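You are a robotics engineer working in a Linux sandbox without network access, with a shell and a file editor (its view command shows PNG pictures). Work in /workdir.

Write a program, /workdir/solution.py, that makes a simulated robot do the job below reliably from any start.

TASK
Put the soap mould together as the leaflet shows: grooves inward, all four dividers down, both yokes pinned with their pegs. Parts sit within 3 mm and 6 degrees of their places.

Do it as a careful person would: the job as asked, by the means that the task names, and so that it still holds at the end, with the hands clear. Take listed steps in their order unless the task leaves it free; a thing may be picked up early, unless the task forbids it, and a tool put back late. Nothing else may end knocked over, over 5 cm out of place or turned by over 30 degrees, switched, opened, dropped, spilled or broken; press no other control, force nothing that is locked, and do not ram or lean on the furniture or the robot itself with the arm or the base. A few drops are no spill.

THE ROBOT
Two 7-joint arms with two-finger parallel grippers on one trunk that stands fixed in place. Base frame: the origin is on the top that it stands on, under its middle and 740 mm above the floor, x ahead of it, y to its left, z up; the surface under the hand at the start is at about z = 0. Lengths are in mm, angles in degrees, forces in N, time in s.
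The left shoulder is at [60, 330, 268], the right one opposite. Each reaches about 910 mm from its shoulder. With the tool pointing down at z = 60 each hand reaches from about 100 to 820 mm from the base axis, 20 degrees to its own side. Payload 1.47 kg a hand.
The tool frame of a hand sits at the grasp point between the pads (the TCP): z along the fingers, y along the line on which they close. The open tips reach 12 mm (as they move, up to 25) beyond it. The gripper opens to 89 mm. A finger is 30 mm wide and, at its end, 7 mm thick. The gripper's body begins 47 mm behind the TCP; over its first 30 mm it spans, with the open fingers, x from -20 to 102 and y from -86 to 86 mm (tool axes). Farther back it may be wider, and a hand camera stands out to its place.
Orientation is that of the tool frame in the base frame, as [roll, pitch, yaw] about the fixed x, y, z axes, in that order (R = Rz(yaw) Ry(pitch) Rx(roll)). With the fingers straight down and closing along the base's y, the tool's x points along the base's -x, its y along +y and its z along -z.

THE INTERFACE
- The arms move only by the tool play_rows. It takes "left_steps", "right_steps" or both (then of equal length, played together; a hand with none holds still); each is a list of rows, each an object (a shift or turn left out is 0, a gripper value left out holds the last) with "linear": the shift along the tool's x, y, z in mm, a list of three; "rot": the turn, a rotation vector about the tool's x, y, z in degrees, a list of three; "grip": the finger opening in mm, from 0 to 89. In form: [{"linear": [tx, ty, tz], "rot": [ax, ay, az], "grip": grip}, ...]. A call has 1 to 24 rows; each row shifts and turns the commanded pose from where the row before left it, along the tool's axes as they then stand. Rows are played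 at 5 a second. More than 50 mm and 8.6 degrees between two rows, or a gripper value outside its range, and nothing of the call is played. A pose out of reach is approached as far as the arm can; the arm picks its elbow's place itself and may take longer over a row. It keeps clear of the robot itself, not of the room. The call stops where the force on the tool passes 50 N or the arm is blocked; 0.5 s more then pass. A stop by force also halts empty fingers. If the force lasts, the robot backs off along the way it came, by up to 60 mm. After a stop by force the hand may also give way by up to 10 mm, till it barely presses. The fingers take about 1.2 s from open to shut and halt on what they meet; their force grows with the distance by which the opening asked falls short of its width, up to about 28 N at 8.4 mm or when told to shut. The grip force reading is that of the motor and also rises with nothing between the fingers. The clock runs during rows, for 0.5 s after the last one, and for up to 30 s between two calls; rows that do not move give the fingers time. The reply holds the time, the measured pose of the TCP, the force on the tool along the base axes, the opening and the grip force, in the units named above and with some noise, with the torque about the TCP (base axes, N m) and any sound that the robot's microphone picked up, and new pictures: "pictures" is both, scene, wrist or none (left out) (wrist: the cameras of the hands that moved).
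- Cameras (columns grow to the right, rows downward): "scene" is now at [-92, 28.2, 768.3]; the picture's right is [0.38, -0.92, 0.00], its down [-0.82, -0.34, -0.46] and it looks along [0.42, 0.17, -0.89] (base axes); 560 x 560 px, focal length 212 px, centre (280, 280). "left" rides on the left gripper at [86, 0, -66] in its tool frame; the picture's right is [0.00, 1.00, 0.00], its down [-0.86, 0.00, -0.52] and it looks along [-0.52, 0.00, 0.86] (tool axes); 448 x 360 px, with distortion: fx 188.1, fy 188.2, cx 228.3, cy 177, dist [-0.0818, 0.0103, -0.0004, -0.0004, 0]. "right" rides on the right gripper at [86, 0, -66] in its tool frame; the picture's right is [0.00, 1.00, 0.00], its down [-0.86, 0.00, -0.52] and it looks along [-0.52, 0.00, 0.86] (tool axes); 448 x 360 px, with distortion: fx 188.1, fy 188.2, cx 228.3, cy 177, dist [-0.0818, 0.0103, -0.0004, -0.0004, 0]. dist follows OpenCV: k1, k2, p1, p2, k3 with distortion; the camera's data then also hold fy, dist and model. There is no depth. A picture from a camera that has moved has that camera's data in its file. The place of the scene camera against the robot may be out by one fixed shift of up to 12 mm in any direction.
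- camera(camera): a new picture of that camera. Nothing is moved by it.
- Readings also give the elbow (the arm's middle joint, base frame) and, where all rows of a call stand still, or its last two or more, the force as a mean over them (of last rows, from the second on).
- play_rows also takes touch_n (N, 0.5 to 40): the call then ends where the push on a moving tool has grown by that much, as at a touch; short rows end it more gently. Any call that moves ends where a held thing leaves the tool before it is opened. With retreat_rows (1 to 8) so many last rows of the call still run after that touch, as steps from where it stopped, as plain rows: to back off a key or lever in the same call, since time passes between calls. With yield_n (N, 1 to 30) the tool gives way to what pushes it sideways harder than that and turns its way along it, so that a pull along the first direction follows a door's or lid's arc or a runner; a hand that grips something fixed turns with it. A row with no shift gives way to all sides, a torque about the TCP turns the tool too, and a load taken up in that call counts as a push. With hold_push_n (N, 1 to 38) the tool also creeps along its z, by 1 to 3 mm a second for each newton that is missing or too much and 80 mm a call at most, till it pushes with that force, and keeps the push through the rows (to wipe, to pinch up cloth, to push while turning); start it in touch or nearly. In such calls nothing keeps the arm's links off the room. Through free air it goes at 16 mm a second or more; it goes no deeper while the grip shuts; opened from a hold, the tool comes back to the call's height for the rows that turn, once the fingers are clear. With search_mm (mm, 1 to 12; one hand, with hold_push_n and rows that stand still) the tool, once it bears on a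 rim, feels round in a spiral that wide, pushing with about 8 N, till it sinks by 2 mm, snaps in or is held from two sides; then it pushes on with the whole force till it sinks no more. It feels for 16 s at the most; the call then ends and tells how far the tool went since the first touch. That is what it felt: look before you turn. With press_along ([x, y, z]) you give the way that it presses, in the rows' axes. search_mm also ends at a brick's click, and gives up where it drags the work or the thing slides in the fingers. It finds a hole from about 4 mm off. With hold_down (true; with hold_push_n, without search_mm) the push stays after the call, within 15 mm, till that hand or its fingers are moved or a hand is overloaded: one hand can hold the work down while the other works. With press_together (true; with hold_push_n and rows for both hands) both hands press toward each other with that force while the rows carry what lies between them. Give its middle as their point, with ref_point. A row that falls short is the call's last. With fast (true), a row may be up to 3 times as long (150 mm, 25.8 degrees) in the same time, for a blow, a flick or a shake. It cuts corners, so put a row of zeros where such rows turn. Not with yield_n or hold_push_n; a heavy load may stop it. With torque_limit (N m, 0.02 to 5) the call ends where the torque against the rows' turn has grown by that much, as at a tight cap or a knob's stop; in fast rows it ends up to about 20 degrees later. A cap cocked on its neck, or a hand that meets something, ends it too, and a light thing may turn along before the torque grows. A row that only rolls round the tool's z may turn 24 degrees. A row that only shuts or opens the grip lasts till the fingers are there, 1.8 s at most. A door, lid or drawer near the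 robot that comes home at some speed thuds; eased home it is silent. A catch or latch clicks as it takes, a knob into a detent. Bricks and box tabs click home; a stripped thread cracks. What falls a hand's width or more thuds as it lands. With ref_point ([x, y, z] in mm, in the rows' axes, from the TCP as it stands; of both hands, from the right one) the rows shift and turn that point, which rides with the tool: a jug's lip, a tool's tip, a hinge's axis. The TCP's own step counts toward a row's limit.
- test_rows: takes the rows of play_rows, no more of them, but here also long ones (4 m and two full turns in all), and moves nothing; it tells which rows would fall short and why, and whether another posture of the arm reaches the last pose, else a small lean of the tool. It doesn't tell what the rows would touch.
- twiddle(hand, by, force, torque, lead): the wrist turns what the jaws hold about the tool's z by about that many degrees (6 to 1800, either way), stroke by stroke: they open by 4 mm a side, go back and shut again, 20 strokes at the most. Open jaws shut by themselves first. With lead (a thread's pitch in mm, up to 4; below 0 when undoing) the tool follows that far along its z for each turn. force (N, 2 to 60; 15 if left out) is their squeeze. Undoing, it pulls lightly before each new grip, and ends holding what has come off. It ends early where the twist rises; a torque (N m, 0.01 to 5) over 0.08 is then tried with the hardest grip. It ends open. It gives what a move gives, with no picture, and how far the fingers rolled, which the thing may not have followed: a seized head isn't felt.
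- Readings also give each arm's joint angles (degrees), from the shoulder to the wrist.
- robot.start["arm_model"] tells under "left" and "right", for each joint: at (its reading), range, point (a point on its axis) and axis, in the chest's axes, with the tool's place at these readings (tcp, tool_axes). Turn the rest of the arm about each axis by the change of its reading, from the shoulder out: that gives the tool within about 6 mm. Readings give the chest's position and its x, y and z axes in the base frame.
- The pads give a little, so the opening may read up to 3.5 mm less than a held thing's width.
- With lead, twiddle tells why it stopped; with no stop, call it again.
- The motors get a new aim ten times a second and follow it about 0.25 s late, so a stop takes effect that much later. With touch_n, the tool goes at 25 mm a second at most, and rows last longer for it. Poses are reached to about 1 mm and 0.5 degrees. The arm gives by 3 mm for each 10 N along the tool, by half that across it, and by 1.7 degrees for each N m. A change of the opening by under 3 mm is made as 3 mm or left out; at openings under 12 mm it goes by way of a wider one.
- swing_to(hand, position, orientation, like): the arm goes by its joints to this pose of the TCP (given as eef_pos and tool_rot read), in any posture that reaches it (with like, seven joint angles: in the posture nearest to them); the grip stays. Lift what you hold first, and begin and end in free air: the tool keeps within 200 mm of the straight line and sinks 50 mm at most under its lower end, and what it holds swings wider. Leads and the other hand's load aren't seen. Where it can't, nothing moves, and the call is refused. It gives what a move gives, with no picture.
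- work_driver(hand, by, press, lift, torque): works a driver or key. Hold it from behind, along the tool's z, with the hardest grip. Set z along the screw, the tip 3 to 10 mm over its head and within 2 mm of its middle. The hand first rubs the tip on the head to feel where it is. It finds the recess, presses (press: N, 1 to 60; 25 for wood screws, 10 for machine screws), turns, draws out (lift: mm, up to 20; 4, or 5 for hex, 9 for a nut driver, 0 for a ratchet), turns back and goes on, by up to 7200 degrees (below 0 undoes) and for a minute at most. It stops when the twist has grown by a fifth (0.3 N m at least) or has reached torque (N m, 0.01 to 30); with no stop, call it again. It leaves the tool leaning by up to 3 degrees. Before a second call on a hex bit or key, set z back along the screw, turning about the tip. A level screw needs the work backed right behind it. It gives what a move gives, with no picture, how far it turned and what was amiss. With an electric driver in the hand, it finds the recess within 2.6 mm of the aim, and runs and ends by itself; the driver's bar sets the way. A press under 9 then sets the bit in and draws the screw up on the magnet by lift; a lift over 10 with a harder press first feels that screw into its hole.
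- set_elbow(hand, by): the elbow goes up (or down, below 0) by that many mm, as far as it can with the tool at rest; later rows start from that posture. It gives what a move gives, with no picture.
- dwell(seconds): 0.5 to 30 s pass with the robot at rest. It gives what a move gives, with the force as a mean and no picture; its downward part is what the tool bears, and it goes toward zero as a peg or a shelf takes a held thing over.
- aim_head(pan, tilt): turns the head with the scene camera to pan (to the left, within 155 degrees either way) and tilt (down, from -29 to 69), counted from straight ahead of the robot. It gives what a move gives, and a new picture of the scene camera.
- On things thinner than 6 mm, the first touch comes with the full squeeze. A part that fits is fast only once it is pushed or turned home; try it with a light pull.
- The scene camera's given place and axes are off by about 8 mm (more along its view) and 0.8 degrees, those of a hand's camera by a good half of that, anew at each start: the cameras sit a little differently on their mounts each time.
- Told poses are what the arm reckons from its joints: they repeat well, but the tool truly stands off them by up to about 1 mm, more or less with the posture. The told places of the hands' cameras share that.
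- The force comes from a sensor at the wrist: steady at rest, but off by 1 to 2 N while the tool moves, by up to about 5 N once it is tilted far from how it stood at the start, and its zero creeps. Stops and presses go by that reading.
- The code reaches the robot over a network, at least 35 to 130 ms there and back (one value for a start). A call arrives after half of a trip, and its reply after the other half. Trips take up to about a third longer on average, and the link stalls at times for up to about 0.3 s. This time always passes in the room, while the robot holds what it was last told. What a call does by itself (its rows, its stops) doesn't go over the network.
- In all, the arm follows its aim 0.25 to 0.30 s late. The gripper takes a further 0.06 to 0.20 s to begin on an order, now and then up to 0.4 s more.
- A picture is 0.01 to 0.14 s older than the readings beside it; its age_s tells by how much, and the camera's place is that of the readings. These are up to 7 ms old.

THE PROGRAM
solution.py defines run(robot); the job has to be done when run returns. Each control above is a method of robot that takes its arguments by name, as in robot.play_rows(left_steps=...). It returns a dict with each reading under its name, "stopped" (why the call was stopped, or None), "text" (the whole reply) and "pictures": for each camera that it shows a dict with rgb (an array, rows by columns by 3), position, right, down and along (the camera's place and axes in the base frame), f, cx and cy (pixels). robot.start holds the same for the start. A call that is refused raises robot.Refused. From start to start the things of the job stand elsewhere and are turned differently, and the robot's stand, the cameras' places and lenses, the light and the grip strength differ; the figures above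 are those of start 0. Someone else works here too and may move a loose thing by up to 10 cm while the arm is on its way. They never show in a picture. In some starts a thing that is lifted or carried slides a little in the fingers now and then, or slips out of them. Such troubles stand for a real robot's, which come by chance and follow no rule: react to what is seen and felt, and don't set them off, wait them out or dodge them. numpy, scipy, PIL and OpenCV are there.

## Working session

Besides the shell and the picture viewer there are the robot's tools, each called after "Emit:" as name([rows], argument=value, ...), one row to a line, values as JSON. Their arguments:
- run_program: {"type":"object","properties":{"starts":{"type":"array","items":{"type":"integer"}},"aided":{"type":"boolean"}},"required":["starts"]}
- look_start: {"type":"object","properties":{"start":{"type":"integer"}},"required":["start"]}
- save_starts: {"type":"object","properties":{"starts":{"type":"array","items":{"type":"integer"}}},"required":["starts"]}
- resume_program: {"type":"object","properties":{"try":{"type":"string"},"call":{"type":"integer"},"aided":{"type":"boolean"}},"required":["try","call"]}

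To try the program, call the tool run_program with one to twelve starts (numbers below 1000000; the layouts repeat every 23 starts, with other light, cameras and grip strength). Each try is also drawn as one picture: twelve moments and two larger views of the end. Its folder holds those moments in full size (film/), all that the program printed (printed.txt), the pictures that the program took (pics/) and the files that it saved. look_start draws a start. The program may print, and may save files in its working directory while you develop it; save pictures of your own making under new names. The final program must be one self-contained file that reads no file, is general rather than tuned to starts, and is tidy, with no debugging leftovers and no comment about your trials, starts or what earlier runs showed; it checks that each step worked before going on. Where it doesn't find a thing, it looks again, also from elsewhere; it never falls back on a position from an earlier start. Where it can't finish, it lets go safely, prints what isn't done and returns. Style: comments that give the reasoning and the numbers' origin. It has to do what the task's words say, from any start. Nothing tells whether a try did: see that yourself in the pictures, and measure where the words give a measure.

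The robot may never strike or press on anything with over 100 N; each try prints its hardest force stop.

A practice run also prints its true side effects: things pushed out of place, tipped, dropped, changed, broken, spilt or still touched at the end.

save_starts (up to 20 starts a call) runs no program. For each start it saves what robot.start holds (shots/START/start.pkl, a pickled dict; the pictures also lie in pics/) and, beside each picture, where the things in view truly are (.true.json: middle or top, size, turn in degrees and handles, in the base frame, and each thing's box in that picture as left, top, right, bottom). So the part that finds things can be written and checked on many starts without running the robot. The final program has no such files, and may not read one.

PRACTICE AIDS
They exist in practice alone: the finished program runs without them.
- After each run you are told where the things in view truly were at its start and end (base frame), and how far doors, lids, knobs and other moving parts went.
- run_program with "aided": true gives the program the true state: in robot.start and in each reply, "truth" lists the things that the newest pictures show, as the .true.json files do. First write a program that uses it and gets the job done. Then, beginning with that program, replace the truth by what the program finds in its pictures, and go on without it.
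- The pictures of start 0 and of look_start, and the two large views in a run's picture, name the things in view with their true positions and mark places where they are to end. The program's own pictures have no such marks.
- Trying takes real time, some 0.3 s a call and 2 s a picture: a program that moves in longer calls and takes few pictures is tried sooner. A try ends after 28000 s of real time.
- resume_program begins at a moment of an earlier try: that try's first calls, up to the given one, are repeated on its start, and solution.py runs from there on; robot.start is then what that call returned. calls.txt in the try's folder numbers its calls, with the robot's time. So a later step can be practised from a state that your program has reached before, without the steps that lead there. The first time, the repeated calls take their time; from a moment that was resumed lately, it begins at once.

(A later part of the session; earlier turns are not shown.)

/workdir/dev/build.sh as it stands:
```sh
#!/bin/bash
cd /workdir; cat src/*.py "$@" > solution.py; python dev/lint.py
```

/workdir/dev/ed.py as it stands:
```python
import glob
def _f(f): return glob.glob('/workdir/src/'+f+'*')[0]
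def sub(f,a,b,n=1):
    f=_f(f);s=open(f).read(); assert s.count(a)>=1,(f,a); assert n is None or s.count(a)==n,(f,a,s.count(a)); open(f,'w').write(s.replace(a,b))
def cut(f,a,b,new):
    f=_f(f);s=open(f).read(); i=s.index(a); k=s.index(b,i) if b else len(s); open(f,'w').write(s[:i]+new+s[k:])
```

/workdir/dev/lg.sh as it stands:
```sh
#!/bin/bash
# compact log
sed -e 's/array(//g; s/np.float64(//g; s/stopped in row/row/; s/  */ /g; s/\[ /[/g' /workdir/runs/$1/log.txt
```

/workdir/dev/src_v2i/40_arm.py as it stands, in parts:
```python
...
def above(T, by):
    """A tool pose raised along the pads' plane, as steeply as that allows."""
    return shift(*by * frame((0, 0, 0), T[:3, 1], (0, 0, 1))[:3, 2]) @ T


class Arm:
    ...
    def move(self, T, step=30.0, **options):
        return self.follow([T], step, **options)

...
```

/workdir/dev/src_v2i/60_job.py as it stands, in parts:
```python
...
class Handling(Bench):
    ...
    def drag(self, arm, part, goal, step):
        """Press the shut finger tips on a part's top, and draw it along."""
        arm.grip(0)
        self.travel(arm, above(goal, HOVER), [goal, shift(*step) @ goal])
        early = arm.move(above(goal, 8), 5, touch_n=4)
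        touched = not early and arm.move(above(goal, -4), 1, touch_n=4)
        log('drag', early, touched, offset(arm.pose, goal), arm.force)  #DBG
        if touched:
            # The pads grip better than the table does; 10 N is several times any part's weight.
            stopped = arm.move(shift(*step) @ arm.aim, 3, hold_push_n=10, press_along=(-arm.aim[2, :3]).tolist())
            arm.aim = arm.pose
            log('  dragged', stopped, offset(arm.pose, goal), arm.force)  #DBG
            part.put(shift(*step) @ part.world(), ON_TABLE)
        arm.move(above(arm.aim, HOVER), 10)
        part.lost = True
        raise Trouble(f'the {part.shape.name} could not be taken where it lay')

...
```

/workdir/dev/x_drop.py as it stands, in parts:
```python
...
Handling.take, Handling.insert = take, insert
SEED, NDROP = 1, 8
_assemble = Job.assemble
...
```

```bash
cd /workdir; for d in runs/064*; do echo $d; sed -n '/^room/,$p' $d/log.txt | grep -vE '^  (marks| k)' | cut -c1-140; done
```

```text
runs/064_start3
room [ -80. -606.] [760. 834.] [array([-3.26,  0.29,  4.6 ,  0.07, -0.04, -0.48]), array([-6.08,  4.06, -1.47,  0.27, -0.24, -0.17])]
check end block 0.83 [ 0.25 -0.56  0.02  0.    0.   -0.15]
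grip 18.00 [-0.5 -0.3  0.1] [-0.39  0.34  0.06  0.04  0.21  0.05]
find end block 0.89 [374.47 100.36   9.02] 88.84 [0. 1. 0.] 4
DRAG end block 0.54 [0. 1. 0.] 18s
drag None stopped in row 12 (left hand): the force on the tool changed by as much as was asked; the commanded pose now lies on the row's lin
  dragged None [48.99 12.51 -0.92 -0.1  -0.3   0.1 ] [-2.6  0.2 11.3]
  short left 6.49 None [ 29.5   6.   -0.5 131.7   0.   42.5 -60.8] 
the end block could not be taken where it lay
find end block 0.76 [422.55 113.33   9.02] 87.65 [0. 1. 0.] 4
RESULT [48.3  12.94  0.  ] [48.06 12.39  0.  ] [0. 1. 0.]
check peg 0.62 [-1.08  0.69 -0.    0.   -0.   -0.  ]
grip 18.00 [0.8 0.5 0.5] [ 0.18  0.37 -0.33  0.01  0.2  -0.13]
find peg 0.53 [465.76 -51.27   8.91] -14.92 [-0.  1.  0.] 4
find peg 0.58 [465.68 -50.97   8.93] -14.97 [-0.  1.  0.] 6
DRAG peg 0.73 [-0.  1.  0.] 18s
drag None stopped in row 10 (right hand): the force on the tool changed by as much as was asked; the commanded pose now lies on the row's li
  short right 9.24 None [ 20.   20.    6.6 127.2  -3.7  32.2  89.5] 
  dragged None [ 28.55 -39.36  -5.83   0.57  -0.59  -0.1 ] [4.7 2.7 8. ]
  short right 6.93 None [ 19.8  11.3   7.  126.1  -2.2  42.5  88.4] 
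the peg could not be taken where it lay
find peg 0.61 [486.25 -86.32   8.94] -38.84 [-0.  1.  0.] 4
find peg 0.65 [486.61 -86.54   9.01] -38.99 [-0.  1.  0.] 6
RESULT [ 25.  -43.3   0. ] [ 11.85 -30.95   0.09] [-0.  1.  0.]
check yoke 0.96 [ 0.34 -0.1   0.17 -0.    0.01  0.23]
grip 20.00 [-0.4 -0.5 -0.6] [ 0.35  0.54 -0.22  0.02 -0.11 -0.06]
find yoke 0.87 [397.56 353.69  10.41] 118.29 [0. 1. 0.] 4
DRAG yoke 0.46 [0. 1. 0.] 13s
drag None stopped in row 11 (left hand): the force on the tool changed by as much as was asked; the commanded pose now lies on the row's lin
  dragged None [ 3.23 49.   -1.51  0.2  -0.5  -0.1 ] [-0.4 -2.7 10.9]
the yoke could not be taken where it lay
find yoke 0.92 [400.1  402.19  10.75] 119.64 [0. 1. 0.] 4
RESULT [ 0. 50.  0.] [ 2.36 48.81  0.34] [0. 1. 0.]
check grooved side 0.84 [-0.19 -0.67  0.07 -0.   -0.    0.06]
grip 16.00 [ 0.3 -0.9 -0.8] [-0.07  0.29 -0.36 -0.07 -0.01 -0.07]
find grooved side 0.75 [359.35 360.67   8.08] 134.55 [-0.   -0.93  0.37] 4
DRAG grooved side 0.55 [-0.   -0.93  0.37] 13s
drag None None [-0.17  0.21 -3.08  0.27 -0.07  0.2 ] [ 0.3 -0.8 -0.7]
the grooved side could not be taken where it lay
find grooved side 0.65 [359.45 360.61   7.89] 134.54 [-0.   -0.93  0.37] 4
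RESULT [0. 0. 0.] [ 0.1  -0.06 -0.19] [-0.   -0.93  0.37]
runs/064_start6
room [ -74. -708.] [760. 732.] [array([ 1.86, -2.42,  5.19,  0.4 , -0.57,  0.01]), array([ 0.6 ,  2.42, -3.93, -0.56,  0.37,  0.11])]
check end block 0.94 [-0.49  0.26 -0.    0.   -0.    0.3 ]
grip 18.10 [-0.3 -0.1  0. ] [ 0.18  0.11  0.51  0.13 -0.    0.08]
find end block 0.80 [363.62  27.55   8.92] 30.69 [ 0. -1. -0.] 4
DRAG end block 0.46 [ 0. -1. -0.] 21s
drag None None [ 0.   -0.14 -4.92  0.2   0.1   0.2 ] [-0.4 -0.2 -0.1]
the end block could not be taken where it lay
find end block 0.79 [413.84  59.99   8.87] 29.54 [ 0. -1.  0.] 4
RESULT [0. 0. 0.] [50.72 32.72 -0.05] [ 0. -1.  0.]
check peg 0.79 [ 0.22  0.   -0.01 -0.   -0.   -0.  ]
grip 18.10 [-0.3 -0.1  0.2] [ 0.06 -0.13 -0.47  0.1  -0.01  0.09]
find peg 0.68 [383.9  -89.19   8.9 ] 61.51 [-0.  1. -0.] 4
DRAG peg 0.59 [-0.  1. -0.] 28s
drag None stopped in row 10 (right hand): the force on the tool changed by as much as was asked; the commanded pose now lies on the row's li
  short right 17.33 None [ 35.   19.    1.1 130.6  -0.7  30.5 -53.4] 
  dragged it fell short of its aim [ 26.77  42.68 -15.6   -0.1    0.1    0.1 ] [-0.4  0.   0.1]
the peg could not be taken where it lay
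find peg 0.52 [396.61 -71.64   8.88] 51.47 [ 0.  1. -0.] 4
find peg 0.53 [396.13 -72.45   8.89] 52.92 [-0.  1. -0.] 6
RESULT [25.  43.3  0. ] [10.24 13.66 -0.01] [-0.  1. -0.]
check yoke 0.93 [-0.12 -0.07  0.15 -0.   -0.01 -0.07]
grip 19.90 [0.2 0.1 1. ] [ 0.22  0.18  0.43  0.08 -0.1   0.15]
find yoke 0.89 [412.37 259.02  10.2 ] -2.93 [-0.  1.  0.] 4
DRAG yoke 0.45 [-0.  1.  0.] 16s
drag None stopped in row 10 (left hand): the force on the tool changed by as much as was asked; the commanded pose now lies on the row's lin
  dragged None [15.09 46.46 -0.7  -0.2  -0.2   0.  ] [-0.4 -1.7  9.5]
the yoke could not be taken where it lay
find yoke 0.89 [423.87 303.74  10.22] 10.06 [0. 1. 0.] 4
RESULT [12.94 48.3   0.  ] [14.88 44.93  0.03] [0. 1. 0.]
check grooved side 0.89 [ 0.71  0.06 -0.02 -0.01  0.   -0.08]
grip 16.00 [-1.  -0.3 -0.3] [-0.02  0.77  0.46 -0.04 -0.19  0.06]
  short right 12.80 None [ 18.7 -36.9  42.9 174.4   6.8  19.  175.5] 
find grooved side 0.90 [ 309.65 -138.58    7.13] 52.86 [-0.    0.94  0.34] 4
DRAG grooved side 0.56 [-0.    0.94  0.34] 18s
drag None stopped in row 12 (left hand): the force on the tool changed by as much as was asked; the commanded pose now lies on the row's lin
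  short left 15.11 None [ 61.1  23.9   1.  119.   -0.8  36.9  62.6] 
  dragged it fell short of its aim [-34.82  34.98 -14.01  -0.2   -0.2   -0.1 ] [ 2.  -0.6  6.3]
the grooved side could not be taken where it lay
find grooved side 0.74 [ 304.03 -130.32    7.32] 48.50 [-0.    0.96  0.27] 4
RESULT [-35.36  35.36   0.  ] [-6.57  5.92 -2.14] [-0.    0.96  0.27]
```

```bash
cd /workdir/dev; python - <<'E'
from ed import *
sub('60',"touched = not early and arm.move(above(goal, -4), 1, touch_n=4)","touched = not early and arm.move(above(goal, -12), 1, touch_n=4)")
E
cd ..; cat dev/dr.sh; sed -i 's/^SEED, NDROP = 1, 8/SEED, NDROP = 5, 8/' dev/x_drop.py; bash dev/build.sh dev/x_drop.py; grep -v '#DBG$' src/*.py -h | awk 'length>120'
```

```text
#!/bin/bash
# one line per drop: dr.sh NNN
for d in /workdir/runs/$1_start*; do echo "== $(basename $d)"; bash /workdir/dev/lg.sh $(basename $d) | awk '/^room/{r=1} !r{next} /^@/{t=$1}
/^DROP /{if(s)print s; s=t" "$2" "$3":"; next}
/slipped/&&!d[t]++&&index(s,t)==1{next}
/^find/{for(i=2;i<5;i++) if($i~/^-?[01]\.[0-9][0-9]$/){s=s" "substr($2,1,1)$i;break}}
/^plan/&&s{match($0,/'"'"'(take|insert|hand_over|put_down|drag)'"'"'/); s=s" "substr($0,RSTART+1,1)}
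/^TROUBLE|^FAILED|^GIVE/{if(!s)s=t; x=$0; sub(/TROUBLE (the )?/,"",x); s=s" <"substr(x,1,42)">"}
/^ placed/&&s{print s; s=""} END{if(s)print s}'; done
lint ok
unused: ['HOLDER_FLOOR']
```

Emit:
run_program(starts=[2,7,11,14,17,22], aided=true)

```text
start 2: the program ran to its end; ended at 1894 s after 938 calls; force stops 0; side effects: mould divider was dropped, not set down; mould end was dropped, not set down; picture: runs/065_start2/film.png
truly, at the start (base frame, mm): mould base middle [240.0, 16.0, 10.0], turned -89.0 degrees; grooved side middle [249.0, 366.0, 33.0], turned 96.0 degrees; end block middle [36.0, 216.0, 28.0], turned -170.0 degrees; blue yoke middle [449.0, 241.0, 15.0], turned 57.0 degrees; grooved side middle [176.0, -308.0, 33.0], turned -80.0 degrees; end block middle [391.0, 131.0, 28.0], turned 59.0 degrees; blue yoke middle [291.0, 548.0, 15.0], turned 77.0 degrees; divider middle [442.0, -122.0, 42.0], turned -100.0 degrees; divider middle [434.0, -171.0, 42.0], turned -100.0 degrees; divider middle [426.0, -220.0, 42.0], turned -100.0 degrees; divider middle [417.0, -270.0, 42.0], turned -100.0 degrees; divider holder middle [425.0, -225.0, 9.0], turned -100.0 degrees; leaflet middle [634.0, -77.0, 133.0], turned -95.0 degrees
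truly, at the end (base frame, mm): mould base middle [242.0, 17.0, 10.0], turned -88.0 degrees; grooved side middle [287.0, 19.0, 44.0], turned -87.0 degrees; end block middle [236.0, 121.0, 48.0], turned 92.0 degrees; blue yoke middle [246.0, -86.0, 76.0], turned 92.0 degrees; locking peg middle [237.0, 121.0, 86.0], turned 169.0 degrees; grooved side middle [196.0, 15.0, 44.0], turned 92.0 degrees; end block middle [246.0, -87.0, 48.0], turned -88.0 degrees; blue yoke middle [237.0, 121.0, 76.0], turned 92.0 degrees; locking peg middle [246.0, -86.0, 86.0], turned 161.0 degrees; divider middle [242.0, -2.0, 58.0], turned -87.0 degrees; divider middle [239.0, 75.0, 58.0], turned -87.0 degrees; divider middle [245.0, -41.0, 58.0], turned 92.0 degrees; divider middle [241.0, 36.0, 58.0], turned 92.0 degrees; divider holder middle [424.0, -226.0, 9.0], turned -100.0 degrees; soap pot middle [630.0, 490.0, 65.0], turned -82.0 degrees
Trying again: the grooved side has slipped out of the fingers.
Trying again: the end block has slipped out of the fingers.
Trying again: the divider has slipped out of the fingers.
Trying again: the divider has slipped out of the fingers.
Trying again: the divider has slipped out of the fingers.
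Trying again: the fingers did not get hold of the divider.
Trying again: the divider could not be taken where it lay.
Trying again: the divider has slipped out of the fingers.
Trying again: the yoke has slipped out of the fingers.
Trying again: the yoke has slipped out of the fingers.
The mould is put together.

start 7: the program ran to its end; ended at 2278 s after 1091 calls; force stops 0; side effects: mould yoke on the floor; picture: runs/065_start7/film.png
truly, at the start (base frame, mm): mould base middle [304.0, 49.0, 10.0], turned -17.0 degrees; grooved side middle [240.0, 467.0, 33.0], turned 88.0 degrees; end block middle [182.0, 232.0, 28.0], turned -90.0 degrees; blue yoke middle [409.0, 511.0, 15.0], turned -178.0 degrees; locking peg middle [172.0, -106.0, 25.0], turned -8.0 degrees; grooved side middle [235.0, -220.0, 33.0], turned -90.0 degrees; end block middle [394.0, 234.0, 28.0], turned 131.0 degrees; locking peg middle [86.0, -168.0, 25.0], turned -162.0 degrees; divider middle [328.0, -130.0, 42.0], turned -73.0 degrees; divider middle [343.0, -178.0, 42.0], turned -73.0 degrees; divider middle [358.0, -226.0, 42.0], turned -73.0 degrees; divider middle [372.0, -273.0, 42.0], turned -73.0 degrees; divider holder middle [359.0, -230.0, 9.0], turned -73.0 degrees; leaflet middle [641.0, 180.0, 133.0], turned -91.0 degrees
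truly, at the end (base frame, mm): mould base middle [305.0, 47.0, 10.0], turned -18.0 degrees; grooved side middle [319.0, 90.0, 44.0], turned -18.0 degrees; end block middle [205.0, 77.0, 48.0], turned 162.0 degrees; blue yoke middle [404.0, 15.0, 76.0], turned 162.0 degrees; locking peg middle [404.0, 14.0, 86.0], turned -144.0 degrees; grooved side middle [291.0, 3.0, 44.0], turned 162.0 degrees; end block middle [404.0, 14.0, 48.0], turned 162.0 degrees; locking peg middle [86.0, -168.0, 25.0], turned -162.0 degrees; divider middle [323.0, 40.0, 58.0], turned -18.0 degrees; divider middle [360.0, 28.0, 58.0], turned -18.0 degrees; divider middle [287.0, 52.0, 58.0], turned 162.0 degrees; divider middle [249.0, 65.0, 58.0], turned 162.0 degrees; divider holder middle [359.0, -231.0, 9.0], turned -73.0 degrees; leaflet middle [641.0, 180.0, 133.0], turned -91.0 degrees
Trying again: the grooved side has slipped out of the fingers.
Trying again: the fingers did not get hold of the grooved side.
Trying again: the grooved side has slipped out of the fingers.
Trying again: the end block has slipped out of the fingers.
Trying again: the end block does not show where it was.
Trying again: the end block does not show where it was.
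Trying again: the divider has slipped out of the fingers.
Trying again: the divider has slipped out of the fingers.
Trying again: the yoke has slipped out of the fingers.
Trying again: the yoke does not show where it was.
Trying again: the yoke has slipped out of the fingers.
Trying again: the peg has slipped out of the fingers.
The mould is put together.

start 11: the program ran to its end; ended at 4582 s after 1989 calls; force stops 0; side effects: none; picture: runs/065_start11/film.png
truly, at the start (base frame, mm): mould base middle [353.0, 103.0, 10.0], turned 58.0 degrees; grooved side middle [222.0, 431.0, 33.0], turned 87.0 degrees; end block middle [163.0, 279.0, 28.0], turned -18.0 degrees; blue yoke middle [413.0, 355.0, 15.0], turned -65.0 degrees; locking peg middle [167.0, -273.0, 25.0], turned 55.0 degrees; grooved side middle [132.0, -108.0, 33.0], turned -82.0 degrees; end block middle [115.0, 107.0, 28.0], turned 71.0 degrees; blue yoke middle [333.0, 524.0, 15.0], turned -44.0 degrees; locking peg middle [444.0, -229.0, 25.0], turned -68.0 degrees; divider middle [350.0, -105.0, 42.0], turned -90.0 degrees; divider middle [350.0, -155.0, 42.0], turned -90.0 degrees; divider middle [350.0, -205.0, 42.0], turned -90.0 degrees; divider middle [350.0, -255.0, 42.0], turned -90.0 degrees; divider holder middle [350.0, -210.0, 9.0], turned -90.0 degrees; leaflet middle [642.0, 124.0, 133.0], turned -93.0 degrees
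truly, at the end (base frame, mm): mould base middle [350.0, 112.0, 10.0], turned 55.0 degrees; grooved side middle [387.0, 86.0, 44.0], turned -125.0 degrees; end block middle [290.0, 27.0, 48.0], turned -125.0 degrees; blue yoke middle [410.0, 197.0, 76.0], turned 55.0 degrees; locking peg middle [409.0, 198.0, 86.0], turned 162.0 degrees; grooved side middle [313.0, 139.0, 44.0], turned 55.0 degrees; end block middle [410.0, 198.0, 48.0], turned 55.0 degrees; blue yoke middle [290.0, 27.0, 76.0], turned -125.0 degrees; locking peg middle [290.0, 27.0, 86.0], turned -6.0 degrees; divider middle [338.0, 97.0, 58.0], turned -125.0 degrees; divider middle [383.0, 161.0, 58.0], turned 55.0 degrees; divider middle [316.0, 65.0, 58.0], turned 55.0 degrees; divider middle [361.0, 129.0, 58.0], turned -125.0 degrees; divider holder middle [348.0, -211.0, 9.0], turned -90.0 degrees; leaflet middle [642.0, 124.0, 133.0], turned -93.0 degrees
Trying again: the grooved side has slipped out of the fingers.
Trying again: the grooved side has slipped out of the fingers.
Trying again: the end block does not show where it was.
Trying again: the end block has slipped out of the fingers.
Trying again: the end block was not handed over: it is the other way round.
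Trying again: the end block did not go down.
Trying again: the divider has slipped out of the fingers.
Trying again: the divider has slipped out of the fingers.
Trying again: the divider does not show where it was.
Trying again: the divider has slipped out of the fingers.
Trying again: the yoke has slipped out of the fingers.
Trying again: the peg has slipped out of the fingers.
Trying again: the fingers did not get hold of the peg.
Trying again: the fingers did not get hold of the peg.
Trying again: the fingers did not get hold of the peg.
Trying again: the fingers did not get hold of the peg.
Trying again: the fingers did not get hold of the peg.
Trying again: the fingers did not get hold of the peg.
Trying again: the mould does not show where it was.
The mould is put together.

start 14: the program ran to its end; ended at 1665 s after 817 calls; force stops 0; side effects: none; picture: runs/065_start14/film.png
truly, at the start (base frame, mm): mould base middle [221.0, 305.0, 10.0], turned 83.0 degrees; grooved side middle [143.0, 599.0, 33.0], turned 64.0 degrees; end block middle [348.0, 264.0, 28.0], turned -7.0 degrees; blue yoke middle [454.0, 468.0, 15.0], turned -180.0 degrees; locking peg middle [374.0, -122.0, 25.0], turned 112.0 degrees; grooved side middle [249.0, 9.0, 33.0], turned -63.0 degrees; end block middle [304.0, 645.0, 28.0], turned -12.0 degrees; blue yoke middle [408.0, 673.0, 15.0], turned 91.0 degrees; locking peg middle [252.0, -190.0, 25.0], turned -139.0 degrees; divider middle [398.0, 146.0, 42.0], turned -84.0 degrees; divider middle [403.0, 97.0, 42.0], turned -84.0 degrees; divider middle [409.0, 47.0, 42.0], turned -84.0 degrees; divider middle [414.0, -3.0, 42.0], turned -84.0 degrees; divider holder middle [409.0, 42.0, 9.0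], turned -84.0 degrees; leaflet middle [610.0, 303.0, 133.0], turned -93.0 degrees
truly, at the end (base frame, mm): mould base middle [224.0, 311.0, 10.0], turned 82.0 degrees; grooved side middle [179.0, 317.0, 44.0], turned 82.0 degrees; end block middle [210.0, 208.0, 48.0], turned -98.0 degrees; blue yoke middle [210.0, 208.0, 76.0], turned -98.0 degrees; locking peg middle [237.0, 415.0, 86.0], turned 30.0 degrees; grooved side middle [269.0, 305.0, 44.0], turned -98.0 degrees; end block middle [237.0, 414.0, 48.0], turned -98.0 degrees; blue yoke middle [238.0, 415.0, 76.0], turned -97.0 degrees; locking peg middle [210.0, 208.0, 86.0], turned -109.0 degrees; divider middle [216.0, 253.0, 58.0], turned 82.0 degrees; divider middle [231.0, 369.0, 58.0], turned 82.0 degrees; divider middle [221.0, 292.0, 58.0], turned -98.0 degrees; divider middle [226.0, 330.0, 58.0], turned 82.0 degrees; leaflet middle [610.0, 303.0, 133.0], turned -93.0 degrees
Trying again: the grooved side has slipped out of the fingers.
Trying again: the grooved side has slipped out of the fingers.
Trying again: the divider has slipped out of the fingers.
Trying again: the divider has slipped out of the fingers.
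Trying again: the divider has slipped out of the fingers.
Trying again: the divider has slipped out of the fingers.
Trying again: the fingers did not get hold of the yoke.
Trying again: the yoke has slipped out of the fingers.
Trying again: the peg has slipped out of the fingers.
The mould is put together.

start 17: the program ran to its end; ended at 1823 s after 888 calls; force stops 0; side effects: none; picture: runs/065_start17/film.png
truly, at the start (base frame, mm): mould base middle [248.0, -118.0, 10.0], turned 1.0 degrees; grooved side middle [163.0, 149.0, 33.0], turned 91.0 degrees; end block middle [303.0, -329.0, 28.0], turned -66.0 degrees; blue yoke middle [332.0, 60.0, 15.0], turned 164.0 degrees; locking peg middle [351.0, -713.0, 25.0], turned -171.0 degrees; grooved side middle [202.0, -416.0, 33.0], turned -98.0 degrees; end block middle [233.0, 88.0, 28.0], turned 171.0 degrees; blue yoke middle [337.0, 213.0, 15.0], turned 117.0 degrees; divider middle [326.0, -407.0, 42.0], turned -89.0 degrees; divider middle [326.0, -457.0, 42.0], turned -89.0 degrees; divider middle [328.0, -557.0, 42.0], turned -89.0 degrees; leaflet middle [622.0, -311.0, 133.0], turned -89.0 degrees; divider holder middle [327.0, -512.0, 9.0], turned -89.0 degrees; soap pot middle [630.0, 290.0, 65.0], turned -82.0 degrees
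truly, at the end (base frame, mm): mould base middle [255.0, -120.0, 10.0], turned 1.0 degrees; grooved side middle [256.0, -166.0, 44.0], turned -179.0 degrees; end block middle [152.0, -123.0, 48.0], turned 1.0 degrees; blue yoke middle [360.0, -117.0, 76.0], turned 2.0 degrees; locking peg middle [360.0, -117.0, 86.0], turned 11.0 degrees; grooved side middle [254.0, -75.0, 44.0], turned 1.0 degrees; end block middle [359.0, -117.0, 48.0], turned -179.0 degrees; blue yoke middle [152.0, -124.0, 76.0], turned 1.0 degrees; locking peg middle [152.0, -123.0, 86.0], turned 29.0 degrees; divider middle [313.0, -119.0, 58.0], turned 1.0 degrees; divider middle [197.0, -122.0, 58.0], turned -179.0 degrees; divider middle [236.0, -121.0, 58.0], turned -179.0 degrees; divider middle [274.0, -120.0, 58.0], turned -179.0 degrees; leaflet middle [622.0, -311.0, 133.0], turned -89.0 degrees; divider holder middle [327.0, -512.0, 9.0], turned -89.0 degrees
Trying again: the grooved side has slipped out of the fingers.
Trying again: the grooved side has slipped out of the fingers.
Trying again: the divider has slipped out of the fingers.
Trying again: the divider has slipped out of the fingers.
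Trying again: the divider was not handed over: stopped in row 8 (right hand): the held thing left the tool; the commanded pose is now the measured one.
Trying again: the divider has slipped out of the fingers.
Trying again: the divider has slipped out of the fingers.
Trying again: the yoke has slipped out of the fingers.
Trying again: the yoke has slipped out of the fingers.
Trying again: the yoke has slipped out of the fingers.
Trying again: the peg has slipped out of the fingers.
Trying again: the peg could not be taken where it lay.
The mould is put together.

start 22: the program ran to its end; ended at 1549 s after 798 calls; force stops 0; side effects: none; picture: runs/065_start22/film.png
truly, at the start (base frame, mm): mould base middle [181.0, 55.0, 10.0], turned -95.0 degrees; grooved side middle [187.0, 414.0, 33.0], turned 103.0 degrees; end block middle [343.0, 336.0, 28.0], turned -116.0 degrees; blue yoke middle [416.0, 436.0, 15.0], turned -113.0 degrees; locking peg middle [206.0, -279.0, 25.0], turned 121.0 degrees; grooved side middle [266.0, -286.0, 33.0], turned -88.0 degrees; end block middle [343.0, -5.0, 28.0], turned 26.0 degrees; blue yoke middle [380.0, 232.0, 15.0], turned -62.0 degrees; locking peg middle [505.0, -304.0, 25.0], turned 137.0 degrees; divider middle [404.0, -113.0, 42.0], turned -98.0 degrees; divider middle [397.0, -163.0, 42.0], turned -98.0 degrees; divider middle [390.0, -212.0, 42.0], turned -98.0 degrees; divider middle [383.0, -262.0, 42.0], turned -98.0 degrees; leaflet middle [629.0, 63.0, 133.0], turned -94.0 degrees; divider holder middle [389.0, -217.0, 9.0], turned -98.0 degrees; soap pot middle [630.0, 540.0, 65.0], turned -82.0 degrees
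truly, at the end (base frame, mm): mould base middle [183.0, 64.0, 10.0], turned -95.0 degrees; grooved side middle [138.0, 68.0, 44.0], turned 85.0 degrees; end block middle [192.0, 167.0, 48.0], turned -95.0 degrees; blue yoke middle [192.0, 168.0, 76.0], turned -95.0 degrees; locking peg middle [192.0, 168.0, 86.0], turned -5.0 degrees; grooved side middle [228.0, 59.0, 44.0], turned -95.0 degrees; end block middle [175.0, -40.0, 48.0], turned 85.0 degrees; blue yoke middle [175.0, -40.0, 76.0], turned 85.0 degrees; locking peg middle [175.0, -40.0, 86.0], turned 132.0 degrees; divider middle [181.0, 44.0, 58.0], turned 85.0 degrees; divider middle [185.0, 83.0, 58.0], turned 85.0 degrees; divider middle [188.0, 122.0, 58.0], turned -95.0 degrees; divider middle [178.0, 5.0, 58.0], turned -95.0 degrees; divider holder middle [390.0, -216.0, 9.0], turned -98.0 degrees
Trying again: the grooved side has slipped out of the fingers.
Trying again: the grooved side has slipped out of the fingers.
Trying again: the end block has slipped out of the fingers.
Trying again: the divider has slipped out of the fingers.
Trying again: the divider has slipped out of the fingers.
Trying again: the yoke has slipped out of the fingers.
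Trying again: the yoke has slipped out of the fingers.
Trying again: the peg has slipped out of the fingers.
The mould is put together.
```

```bash
cd /workdir; for d in runs/065*; do echo $d; grep -E '^(DROP |TROUBLE|FAILED|GIVE|DRAG|drag)' $d/log.txt | grep -v 'has slipped' | cut -c1-90; done
```

```text
runs/065_start11
DROP lift grooved side [222.32 433.26 164.37]
DROP way grooved side [250.65  44.06 215.  ]
TROUBLE the end block does not show where it was
DROP lift end block [172.59 252.5  133.99]
TROUBLE the end block was not handed over: it is the other way round
TROUBLE the end block did not go down
DROP lift divider [ 349.88 -156.14  182.71]
DROP lift divider [ 349.08 -205.45  179.91]
TROUBLE the divider does not show where it was
DROP lift divider [ 350.64 -255.84  175.41]
DROP way yoke [413.72 314.48 215.  ]
DROP way peg [348.53 -61.35 215.  ]
TROUBLE the fingers did not get hold of the peg
TROUBLE the fingers did not get hold of the peg
TROUBLE the fingers did not get hold of the peg
TROUBLE the fingers did not get hold of the peg
TROUBLE the fingers did not get hold of the peg
TROUBLE the fingers did not get hold of the peg
TROUBLE the mould does not show where it was
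runs/065_start14
DROP way grooved side [254.82 110.08 215.  ]
DROP lift grooved side [179.06 672.68 177.27]
DROP lift divider [412.23  -3.12 163.83]
DROP lift divider [399.02 145.96 163.57]
DROP lift divider [400.77  96.21 158.96]
DROP way divider [257.21 246.01 215.  ]
TROUBLE the fingers did not get hold of the yoke
DROP lift yoke [390.16 531.79 152.22]
DROP lift peg [ 252.43 -188.83  155.74]
runs/065_start17
DROP lift grooved side [ 196.72 -456.47  169.35]
DROP lift grooved side [163.92 107.92 164.12]
DROP lift divider [ 327.87 -557.02  183.72]
DROP lift divider [ 327.04 -506.93  170.19]
TROUBLE the divider was not handed over: stopped in row 8 (right hand): the held thing lef
DROP way divider [ 277.7  -331.42  215.  ]
DROP lift yoke [332.11  60.02 137.91]
DROP way yoke [273.32  98.15 215.  ]
DROP lift peg [ 421.54 -520.32  159.83]
drag None stopped in row 9 (right hand): the force on the tool changed by as much as was a
TROUBLE the peg could not be taken where it lay
runs/065_start2
DROP lift grooved side [249.13 360.81 144.54]
DROP way end block [120.35 174.22 215.  ]
DROP way divider [320.2  -25.84 215.  ]
DROP lift divider [ 425.78 -220.72  169.3 ]
DROP lift divider [ 433.38 -171.24  158.96]
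TROUBLE the fingers did not get hold of the divider
drag None stopped in row 12 (left hand): the force on the tool changed by as much as was a
TROUBLE the divider could not be taken where it lay
DROP way divider [302.61  53.23 215.  ]
DROP way yoke [270.85 -47.61 215.  ]
DROP lift yoke [290.93 548.01 122.06]
runs/065_start22
DROP lift grooved side [ 265.63 -286.09  167.85]
DROP lift grooved side [204.76 333.31 167.9 ]
DROP lift end block [343.09  -5.21 137.38]
DROP lift divider [ 403.28 -113.84  186.06]
DROP lift divider [ 388.9  -211.35  156.09]
DROP lift yoke [380.1  232.16 125.71]
DROP way yoke [255.94 243.98 215.  ]
DROP lift peg [ 206.44 -278.83  140.6 ]
runs/065_start7
DROP lift grooved side [239.44 467.06 165.09]
TROUBLE the fingers did not get hold of the grooved side
DROP lift grooved side [ 234.24 -218.01  140.63]
DROP lift end block [394.34 233.42 158.91]
TROUBLE the end block does not show where it was
TROUBLE the end block does not show where it was
DROP lift divider [ 327.75 -130.14  151.92]
DROP lift divider [ 372.14 -273.71  188.37]
DROP way yoke [404.97 103.61 215.  ]
TROUBLE the yoke does not show where it was
DROP lift yoke [ 74.52 491.21 137.64]
FAILED the yoke is not to be found
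DROP way peg [249.65 -65.74 215.  ]
```

```bash
cd /workdir; cp -r src dev/src_v2j; sed -n '/^room/,$p' runs/065_start2/log.txt | grep -E '^(@|DROP|plan|put|find|TROUBLE|over|  placed|  down|  handed|feel|grip)' | sed -n '18,150p' | cut -c1-150 | sed 's/np.float64//g; s/array//g; s/  */ /g'
```

```text
grip 16.10 [-0.9 -0.3 1.2] [-0.29 0.32 -0.06 -0.1 -0.09 -0.05]
@209.9
plan grooved side 1.33 ('right', 'insert', ([197.7 , -63.7 , 79.21]), ([-0.02, 0.5 , -0.86]), (-88.17337277283382)) 0s
 down False [-0.2 -0.3 0.4] 0.12
 placed grooved side 0.95 [ -0.08 -45.99 11.02] [ 0.02 0.01 -0.19] height 0.40
@243.8
plan end block 0.49 ('left', 'take', ([390.89, 131.31, 57.21]), ([ 0., 0., -1.]), (-30.58299748575148)) 0s
grip 17.90 [ 0.4 -0.3 -0.1] [-0.15 -0.34 0.17 -0.01 -0.01 -0.08]
@265.8
plan end block 0.38 ('left', 'insert', ([246.78, -86.95, 76.76]), ([ 0., 0., -1.]), (-177.49463826463273)) 0s
 down None [ 0. -0.1 0.4] 0.66
 placed end block 0.96 [104.32 -0.63 20.06] [-0.02 -0.02 0.02] height 0.19
@300.8
plan end block 14.29 ('left', 'take', ([ 36.31, 211.57, 61.38]), ([-0.09, 0.49, -0.87]), (-79.61362823830649)) 0s
grip 17.90 [-0.6 1.1 0.5] [0.03 0.51 0.11 0.06 0.02 0.29]
@318.1
plan end block 0.67 ('left', 'insert', ([241.36, 121.56, 81.18]), ([-0.5 , -0.02, -0.87]), (2.5469491370791317)) 0s
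DROP way end block [120.35 174.22 215. ]
TROUBLE the end block has slipped out of the fingers
@324.9
find end block 0.75 [ 97.94 175.28 9.02] -114.09 [0. 1. 0.] 4
@341.1
plan end block 40.92 ('left', 'take', ([ 78.51, 183.97, 20.59]), ([-0.46, 0.2 , -0.87]), (155.90704733283212)) 4s
feel stopped in row 10 (l [-0.4 -0.19 -2.28 -0.04 -0.09 0.06] 1.93
grip 83.30 [-0.2 1. 1.6] [-0.5 0.11 -0.28 -0. -0. 0.16]
@367.6
plan end block 31.43 ('left', 'hand_over', ([329.87, 18.27, 276.32]), ([-0.02, -0.86, -0.51]), (-86.67422437860345)) 1s
over 0.81 [-0.58 1.69 -0.43 0.13 0.03 0.05] None k016
grip 17.90 [-0.1 -0.9 -2.7] [ 0.29 -1.3 0.65 -0.17 0.06 -0.21]
 handed [-0.1 -0.1 -2.7] 17.90
@392.1
plan end block 0.80 ('right', 'insert', ([237.18, 121.38, 78.34]), ([-0., 0., -1.]), (-177.49653259188753)) 0s
 down None [-0.8 -0.3 -0.3] 0.19
 placed end block 0.94 [-104.13 -1.08 19.99] [ 0.01 -0.07 -0.24] height -0.14
@430.7
plan divider 0.70 ('right', 'take', ([ 442.41, -122.19, 80.13]), ([-0., -0., -1.]), (-9.594604673598095)) 1s
grip 4.80 [-0.8 -0.1 0. ] [ 0.5 0.12 -0.46 -0.1 0.27 -0.21]
@450.3
plan divider 0.36 ('right', 'insert', ([241.4 , 36.55, 95.96]), ([-0., 0., -1.]), (2.502278407902026)) 0s
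DROP way divider [320.2 -25.84 215. ]
TROUBLE the divider has slipped out of the fingers
@458.9
find divider 0.44 [ 485.56 -135.4 28.17] 173.77 [ 0.15 0.97 -0.17] 4
find divider 0.87 [ 529.19 -103.81 17.44] -101.62 [ 0.35 0.94 -0. ] 6
@527.9
plan divider 0.71 ('right', 'take', ([ 417.46, -270.01, 80.45]), ([ 0., -0., -1.]), (-9.63385685235513)) 4s
grip 4.80 [-1. -0.2 -0.3] [-0.58 0.31 -0.35 0.13 -0.04 0.15]
@563.7
plan divider 0.36 ('right', 'insert', ([241.55, 36.56, 96.07]), ([ 0., 0., -1.]), (-177.4979459287073)) 0s
 down None [-1.3 -0.7 0.5] 0.34
 placed divider 0.93 [-19.32 0.3 20. ] [ 0.01 -0. 0.22] height 0.13
@601.6
plan divider 1.00 ('right', 'take', ([ 425.83, -220.78, 80.63]), ([ 0., -0., -1.]), (-9.639491986770471)) 3s
grip 4.80 [-1.8 -0.5 0.5] [ 0.22 -0.08 -0.28 -0.02 -0.12 0.17]
DROP lift divider [ 425.78 -220.72 169.3 ]
TROUBLE the divider has slipped out of the fingers
@628.9
find divider 0.97 [ 418.3 -220. 19.56] -7.99 [-0. 1. 0.] 4
@656.1
plan divider 40.73 ('left', 'take', ([ 416.24, -234.86, 32.95]), ([-0., 0., -1.]), (82.00858734705234)) 8s
feel None [ 0.19 -0.27 -4.12 0.06 0.05 -0.24] 1.86
grip 83.50 [ 0.2 -0.4 1.7] [-0.11 -0.27 -0.62 0.06 0.05 -0.24]
@702.0
plan divider 30.90 ('left', 'hand_over', ([329.48, 27.69, 265.02]), ([-0.03, -0.64, -0.77]), (91.6788670283672)) 2s
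over 0.68 [-0.17 -0.15 0.31 0.34 0.18 -0.14] None k027
grip 5.30 [-1.4 -0.6 -1.7] [ 0.64 -0.94 0.57 -0.21 -0.03 0.24]
 handed [-0.9 -0.5 -1.7] 4.80
@730.2
plan divider 0.66 ('right', 'insert', ([244.03, -41.53, 97.45]), ([ 0., 0., -1.]), (-177.3853449641041)) 0s
 down None [-1.5 -0.3 0.5] 0.59
 placed divider 0.95 [58.85 0.55 20. ] [-0.02 0.09 0.39] height 0.30
@770.4
plan divider 1.14 ('right', 'take', ([ 434.43, -171.33, 80.75]), ([ 0., 0., -1.]), (170.34717915161923)) 4s
grip 4.80 [-1.5 0.1 0.2] [ 0.22 0.24 -0.47 0.14 0.08 0.19]
DROP lift divider [ 433.38 -171.24 158.96]
TROUBLE the divider has slipped out of the fingers
@797.1
find divider 0.87 [ 432.57 -170.13 3.43] -9.65 [0. 0.12 0.99] 4
@830.6
plan divider 1.36 ('left', 'take', ([ 430.76, -179.37, 79.8 ]), ([ 0.02, 0.12, -0.99]), (170.34577854265868)) 4s
grip 4.80 [0. 0.1 0. ] [ 0.09 0.01 0.27 0.03 -0.22 -0.14]
@859.3
plan divider 1.02 ('left', 'insert', ([239.46, 75.41, 96.78]), ([ 0., 0., -1.]), (-177.5175432225155)) 0s
 down None [0.2 0.1 0.2] 0.78
 placed divider 0.92 [-58.09 0.05 20.02] [0.02 0.07 0.42] height 0.43
@896.9
plan divider 86.01 ('right', 'take', ([502.88, -92.74, 32.18]), ([-0.07, -0.35, -0.94]), (168.38249454605923)) 3s
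feel None [ 0.01 -1.57 -3.26 0.2 -0.16 0.11] 1.86
grip 0.00 [-1.1 3.1 15.3] [ 2.51 4.93 8.44 0.26 -0.38 0.11]
TROUBLE the fingers did not get hold of the divider
@932.4
find divider 0.90 [536.04 -72.19 2.47] -101.02 [-0. 1. -0.] 4
@971.4
plan divider 1.76 ('left', 'drag', ([498.74, -64.92, 29.97]), ([ 0., 0., -1.]), (180.0)) 20s
TROUBLE the divider could not be taken where it lay
@1012.7
find divider 0.93 [513.4 -31.85 2.41] -100.67 [-0. 1. -0.] 4
@1063.1
plan divider 45.18 ('left', 'take', ([482.36, -26. , 18.29]), ([ 0.25, -0.05, -0.97]), (-10.674293225561732)) 18s
feel stopped in row 11 (l [ 0.07 0.37 -2.9 0.04 0.19 -0.02] 1.86
grip 83.30 [1.2 0. 1.3] [-0.43 0.17 -0.5 0.02 0.1 -0.12]
@1102.0
plan divider 31.95 ('left', 'hand_over', ([329.6 , 120.73, 268.46]), ([-0.03, -0.55, -0.84]), (91.30585851593278)) 1s
over 0.66 [ 0.86 -0.16 0.26 -0.01 -0.24 -0.26] None k038
grip 4.80 [-1.1 -0.1 -1.4] [-0.24 -0.8 0.48 0.04 -0.11 -0.06]
 handed [-1.2 -0.3 -1.3] 4.80
@1130.0
plan divider 1.15 ('right', 'insert', ([242.36, -2.1 , 97.31]), ([ 0., 0., -1.]), (-177.55871214321138)) 0s
DROP way divider [302.61 53.23 215. ]
TROUBLE the divider has slipped out of the fingers
@1140.2
find divider 0.28 [134.36 258.64 2.49] -89.71 [ 0. 1. -0.] 4
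find divider 0.30 [444.52 108.83 50.44] 67.57 [-0.92 -0.31 -0.24] 6
find divider 0.35 [401.08 88.77 69.1 ] -176.81 [-0.63 0.22 -0.74] 10
find divider 0.64 [400.18 88.7 69.33] -176.82 [-0.63 0. -0.78] 18
@1316.4
plan divider 38.27 ('right', 'take', ([411.23, 89.33, 63.59]), ([ 0.26, 0.02, -0.97]), (3.2270507627810687)) 51s
feel None [ 0.31 -0.17 -2.63 0.11 0.01 0.31] 0.38
grip 4.80 [-2.1 -0.7 -0.4] [ 0.51 -0.47 -0.63 0.11 0.01 0.01]
@1368.8
plan divider 34.91 ('right', 'hand_over', ([329.87, -32.26, 276.3 ]), ([-0.01, 0.98, -0.22]), (81.23227420908707)) 1s
over 0.69 [-0.6 -0.1 -0.55 -0.5 -0.23 0.04] None k040
grip 4.80 [ 1.4 -1.8 -1.2] [ 0.04 0.85 -0.21 -0.08 0.21 -0.03]
 handed [ 0.9 -1.7 -1.5] 4.80
@1398.1
plan divider 1.15 ('left', 'insert', ([242.96, -2.08, 97.23]), ([-0., 0., -1.]), (-177.55848570069398)) 0s
 down None [ 0.1 -0.4 0.1] -0.55
 placed divider 0.95 [19.49 -0.56 20.01] [ 0.06 -0.06 0.15] height -0.30
@1440.3
plan yoke 1.51 ('left', 'take', ([448.67, 241.77, 41.92]), ([ 0., 0., -1.]), (-32.68539814389787)) 1s
grip 20.00 [-0.1 -0.6 0.2] [-0.23 0.2 0.76 -0.05 -0.06 -0.04]
@1459.0
plan yoke 1.24 ('left', 'insert', ([246.35, -87.02, 103.49]), ([ 0., 0., -1.]), (2.4962321235012555)) 0s
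```

```bash
cd /workdir; grep -l "not set down" -r runs --include=*.txt | head; for d in runs/065_start{11,14,17,22,7}; do echo $d; grep -A6 '^DROP way' $d/log.txt | grep -E '^(DROP|find)' | cut -c1-100; done; bash dev/dr.sh 065 | cut -c1-260
```

```text
runs/065_start11
DROP way grooved side [250.65  44.06 215.  ]
find grooved side 0.87 [185.55  65.96   0.46] -95.35 [ 0. -0.  1.] 4
DROP way yoke [413.72 314.48 215.  ]
find yoke 0.91 [419.08 321.03   0.11] -25.31 [0. 0. 1.] 4
DROP way peg [348.53 -61.35 215.  ]
find peg 0.66 [331.79 -65.84   8.89] 101.80 [ 0.  1. -0.] 4
runs/065_start14
DROP way grooved side [254.82 110.08 215.  ]
find grooved side 0.87 [215.09  60.41   7.4 ] -43.85 [ 0.  1. -0.] 4
DROP way divider [257.21 246.01 215.  ]
find divider 0.95 [292.5  211.12   2.48] 86.28 [ 0.  1. -0.] 4
runs/065_start17
DROP way divider [ 277.7  -331.42  215.  ]
find divider 0.93 [ 274.87 -330.08    2.64] -152.30 [ 0.   -0.92  0.38] 4
DROP way yoke [273.32  98.15 215.  ]
find yoke 0.95 [213.7  244.11  10.43] -9.96 [-0.  1.  0.] 4
runs/065_start22
DROP way yoke [255.94 243.98 215.  ]
find yoke 0.95 [246.36 235.64   0.79] -6.29 [-0. -0.  1.] 4
runs/065_start7
DROP way yoke [404.97 103.61 215.  ]
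find yoke 0.89 [352.42 261.4   10.13] -46.99 [-0.  1.  0.] 4
DROP way peg [249.65 -65.74 215.  ]
find peg 0.71 [235.36 -70.04   8.88] 128.11 [ 0.  1. -0.] 4
== 065_start11
@57.0 lift grooved: g0.78 t h i
@234.3 way grooved: g0.87 t i
@392.3 <end block does not show where it was> e0.78 t
@416.6 lift end: e0.75 t h <end block was not handed over: it is the o> h i <end block did not go down> p e0.83 t i
@761.8 lift divider: d0.93 t h i
@928.0 lift divider: d0.87 t <divider does not show where it was> d0.73 t i
@1116.4 lift divider: d0.90 t i
@1260.0 way yoke: y0.91 t i
@1403.4 way peg: p0.66 t i
@1526.1 <fingers did not get hold of the peg> p0.54 p0.49 p0.50 p0.51 p0.51 p0.51 p0.51 p0.65 t <fingers did not get hold of the peg> p0.40 p0.42 p0.43 p0.43 p0.44 p0.44 p0.44 p0.61 t <fingers did not get hold of the peg> p0.36 p0.39 p0.44 p0.47 p0.47 p0.47 p0
 p0.67 t <fingers did not get hold of the peg> p0.73 t h i <mould does not show where it was> m0.74
 y0.70 p t i
== 065_start14
@113.8 way grooved: g0.87 t h i
@268.8 lift grooved: g0.86 t i
@467.8 lift divider: d0.70 t h i
@675.4 lift divider: d0.90 t i
@823.9 lift divider: d0.69 t h i
@1032.9 way divider: d0.95 t h i
@1231.0 <fingers did not get hold of the yoke> y0.96 t
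@1271.5 lift yoke: y0.91 t h i
@1486.0 lift peg: p0.69 t h i
== 065_start17
@62.2 lift grooved: g0.87 t h i
@221.6 lift grooved: g0.79 t h i
@488.5 lift divider: d0.89 t i
@596.8 lift divider: d0.94 t h <divider was not handed over: row 8 (right > h <divider has slipped out of the fingers> d0.89 t h i
@952.4 way divider: d0.93 t h i
@1107.3 lift yoke: y0.91 t h i
@1289.0 way yoke: y0.95 t <yoke has slipped out of the fingers> y0.91 t h i
@1570.2 lift peg: p0.67 d <peg could not be taken where it lay> p0.54 p0.53 t p t i
== 065_start2
@59.4 lift grooved: g0.75 t i
@318.1 way end: e0.75 t h i
@450.3 way divider: d0.44 d0.87 t i
@601.6 lift divider: d0.97 t h i
@770.4 lift divider: d0.87 t i
@896.9 <fingers did not get hold of the divider> d0.90 d <divider could not be taken where it lay> d0.93 t h i
@1130.0 way divider: d0.28 d0.30 d0.35 d0.64 t h i
@1459.0 way yoke: y0.91 t h i
@1620.3 lift yoke: y0.90 t h i
== 065_start22
@59.4 lift grooved: g0.91 t h i
@241.1 lift grooved: g0.80 t h i
@380.6 lift end: e0.87 t h i
@590.0 lift divider: d0.90 t i
@787.0 lift divider: d0.94 t h i
@1033.3 lift yoke: y0.95 t h i
@1221.5 way yoke: y0.95 t i
@1346.8 lift peg: p0.57 p0.56 t h i
== 065_start7
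@62.2 lift grooved: g0.73 t <fingers did not get hold of the grooved si> g0.74 t h i
@281.4 lift grooved: g0.77 t i
@379.6 lift end: e0.78 t <end block does not show where it was> e0.67 t <end block does not show where it was> e0.57 e0.58 t h i
@738.7 lift divider: d0.85 t h i
@904.6 lift divider: d0.93 t h i
@1198.4 way yoke: y0.89 t h i
@1372.0 <yoke does not show where it was> y0.91 t
@1407.8 lift yoke: y0.00 y0.00 y0.00 y0.00 y0.01 y0.00 y0.01 y0.01 <FAILED the yoke is not to be found> t i
@2082.9 way peg: p0.71 t h i
```

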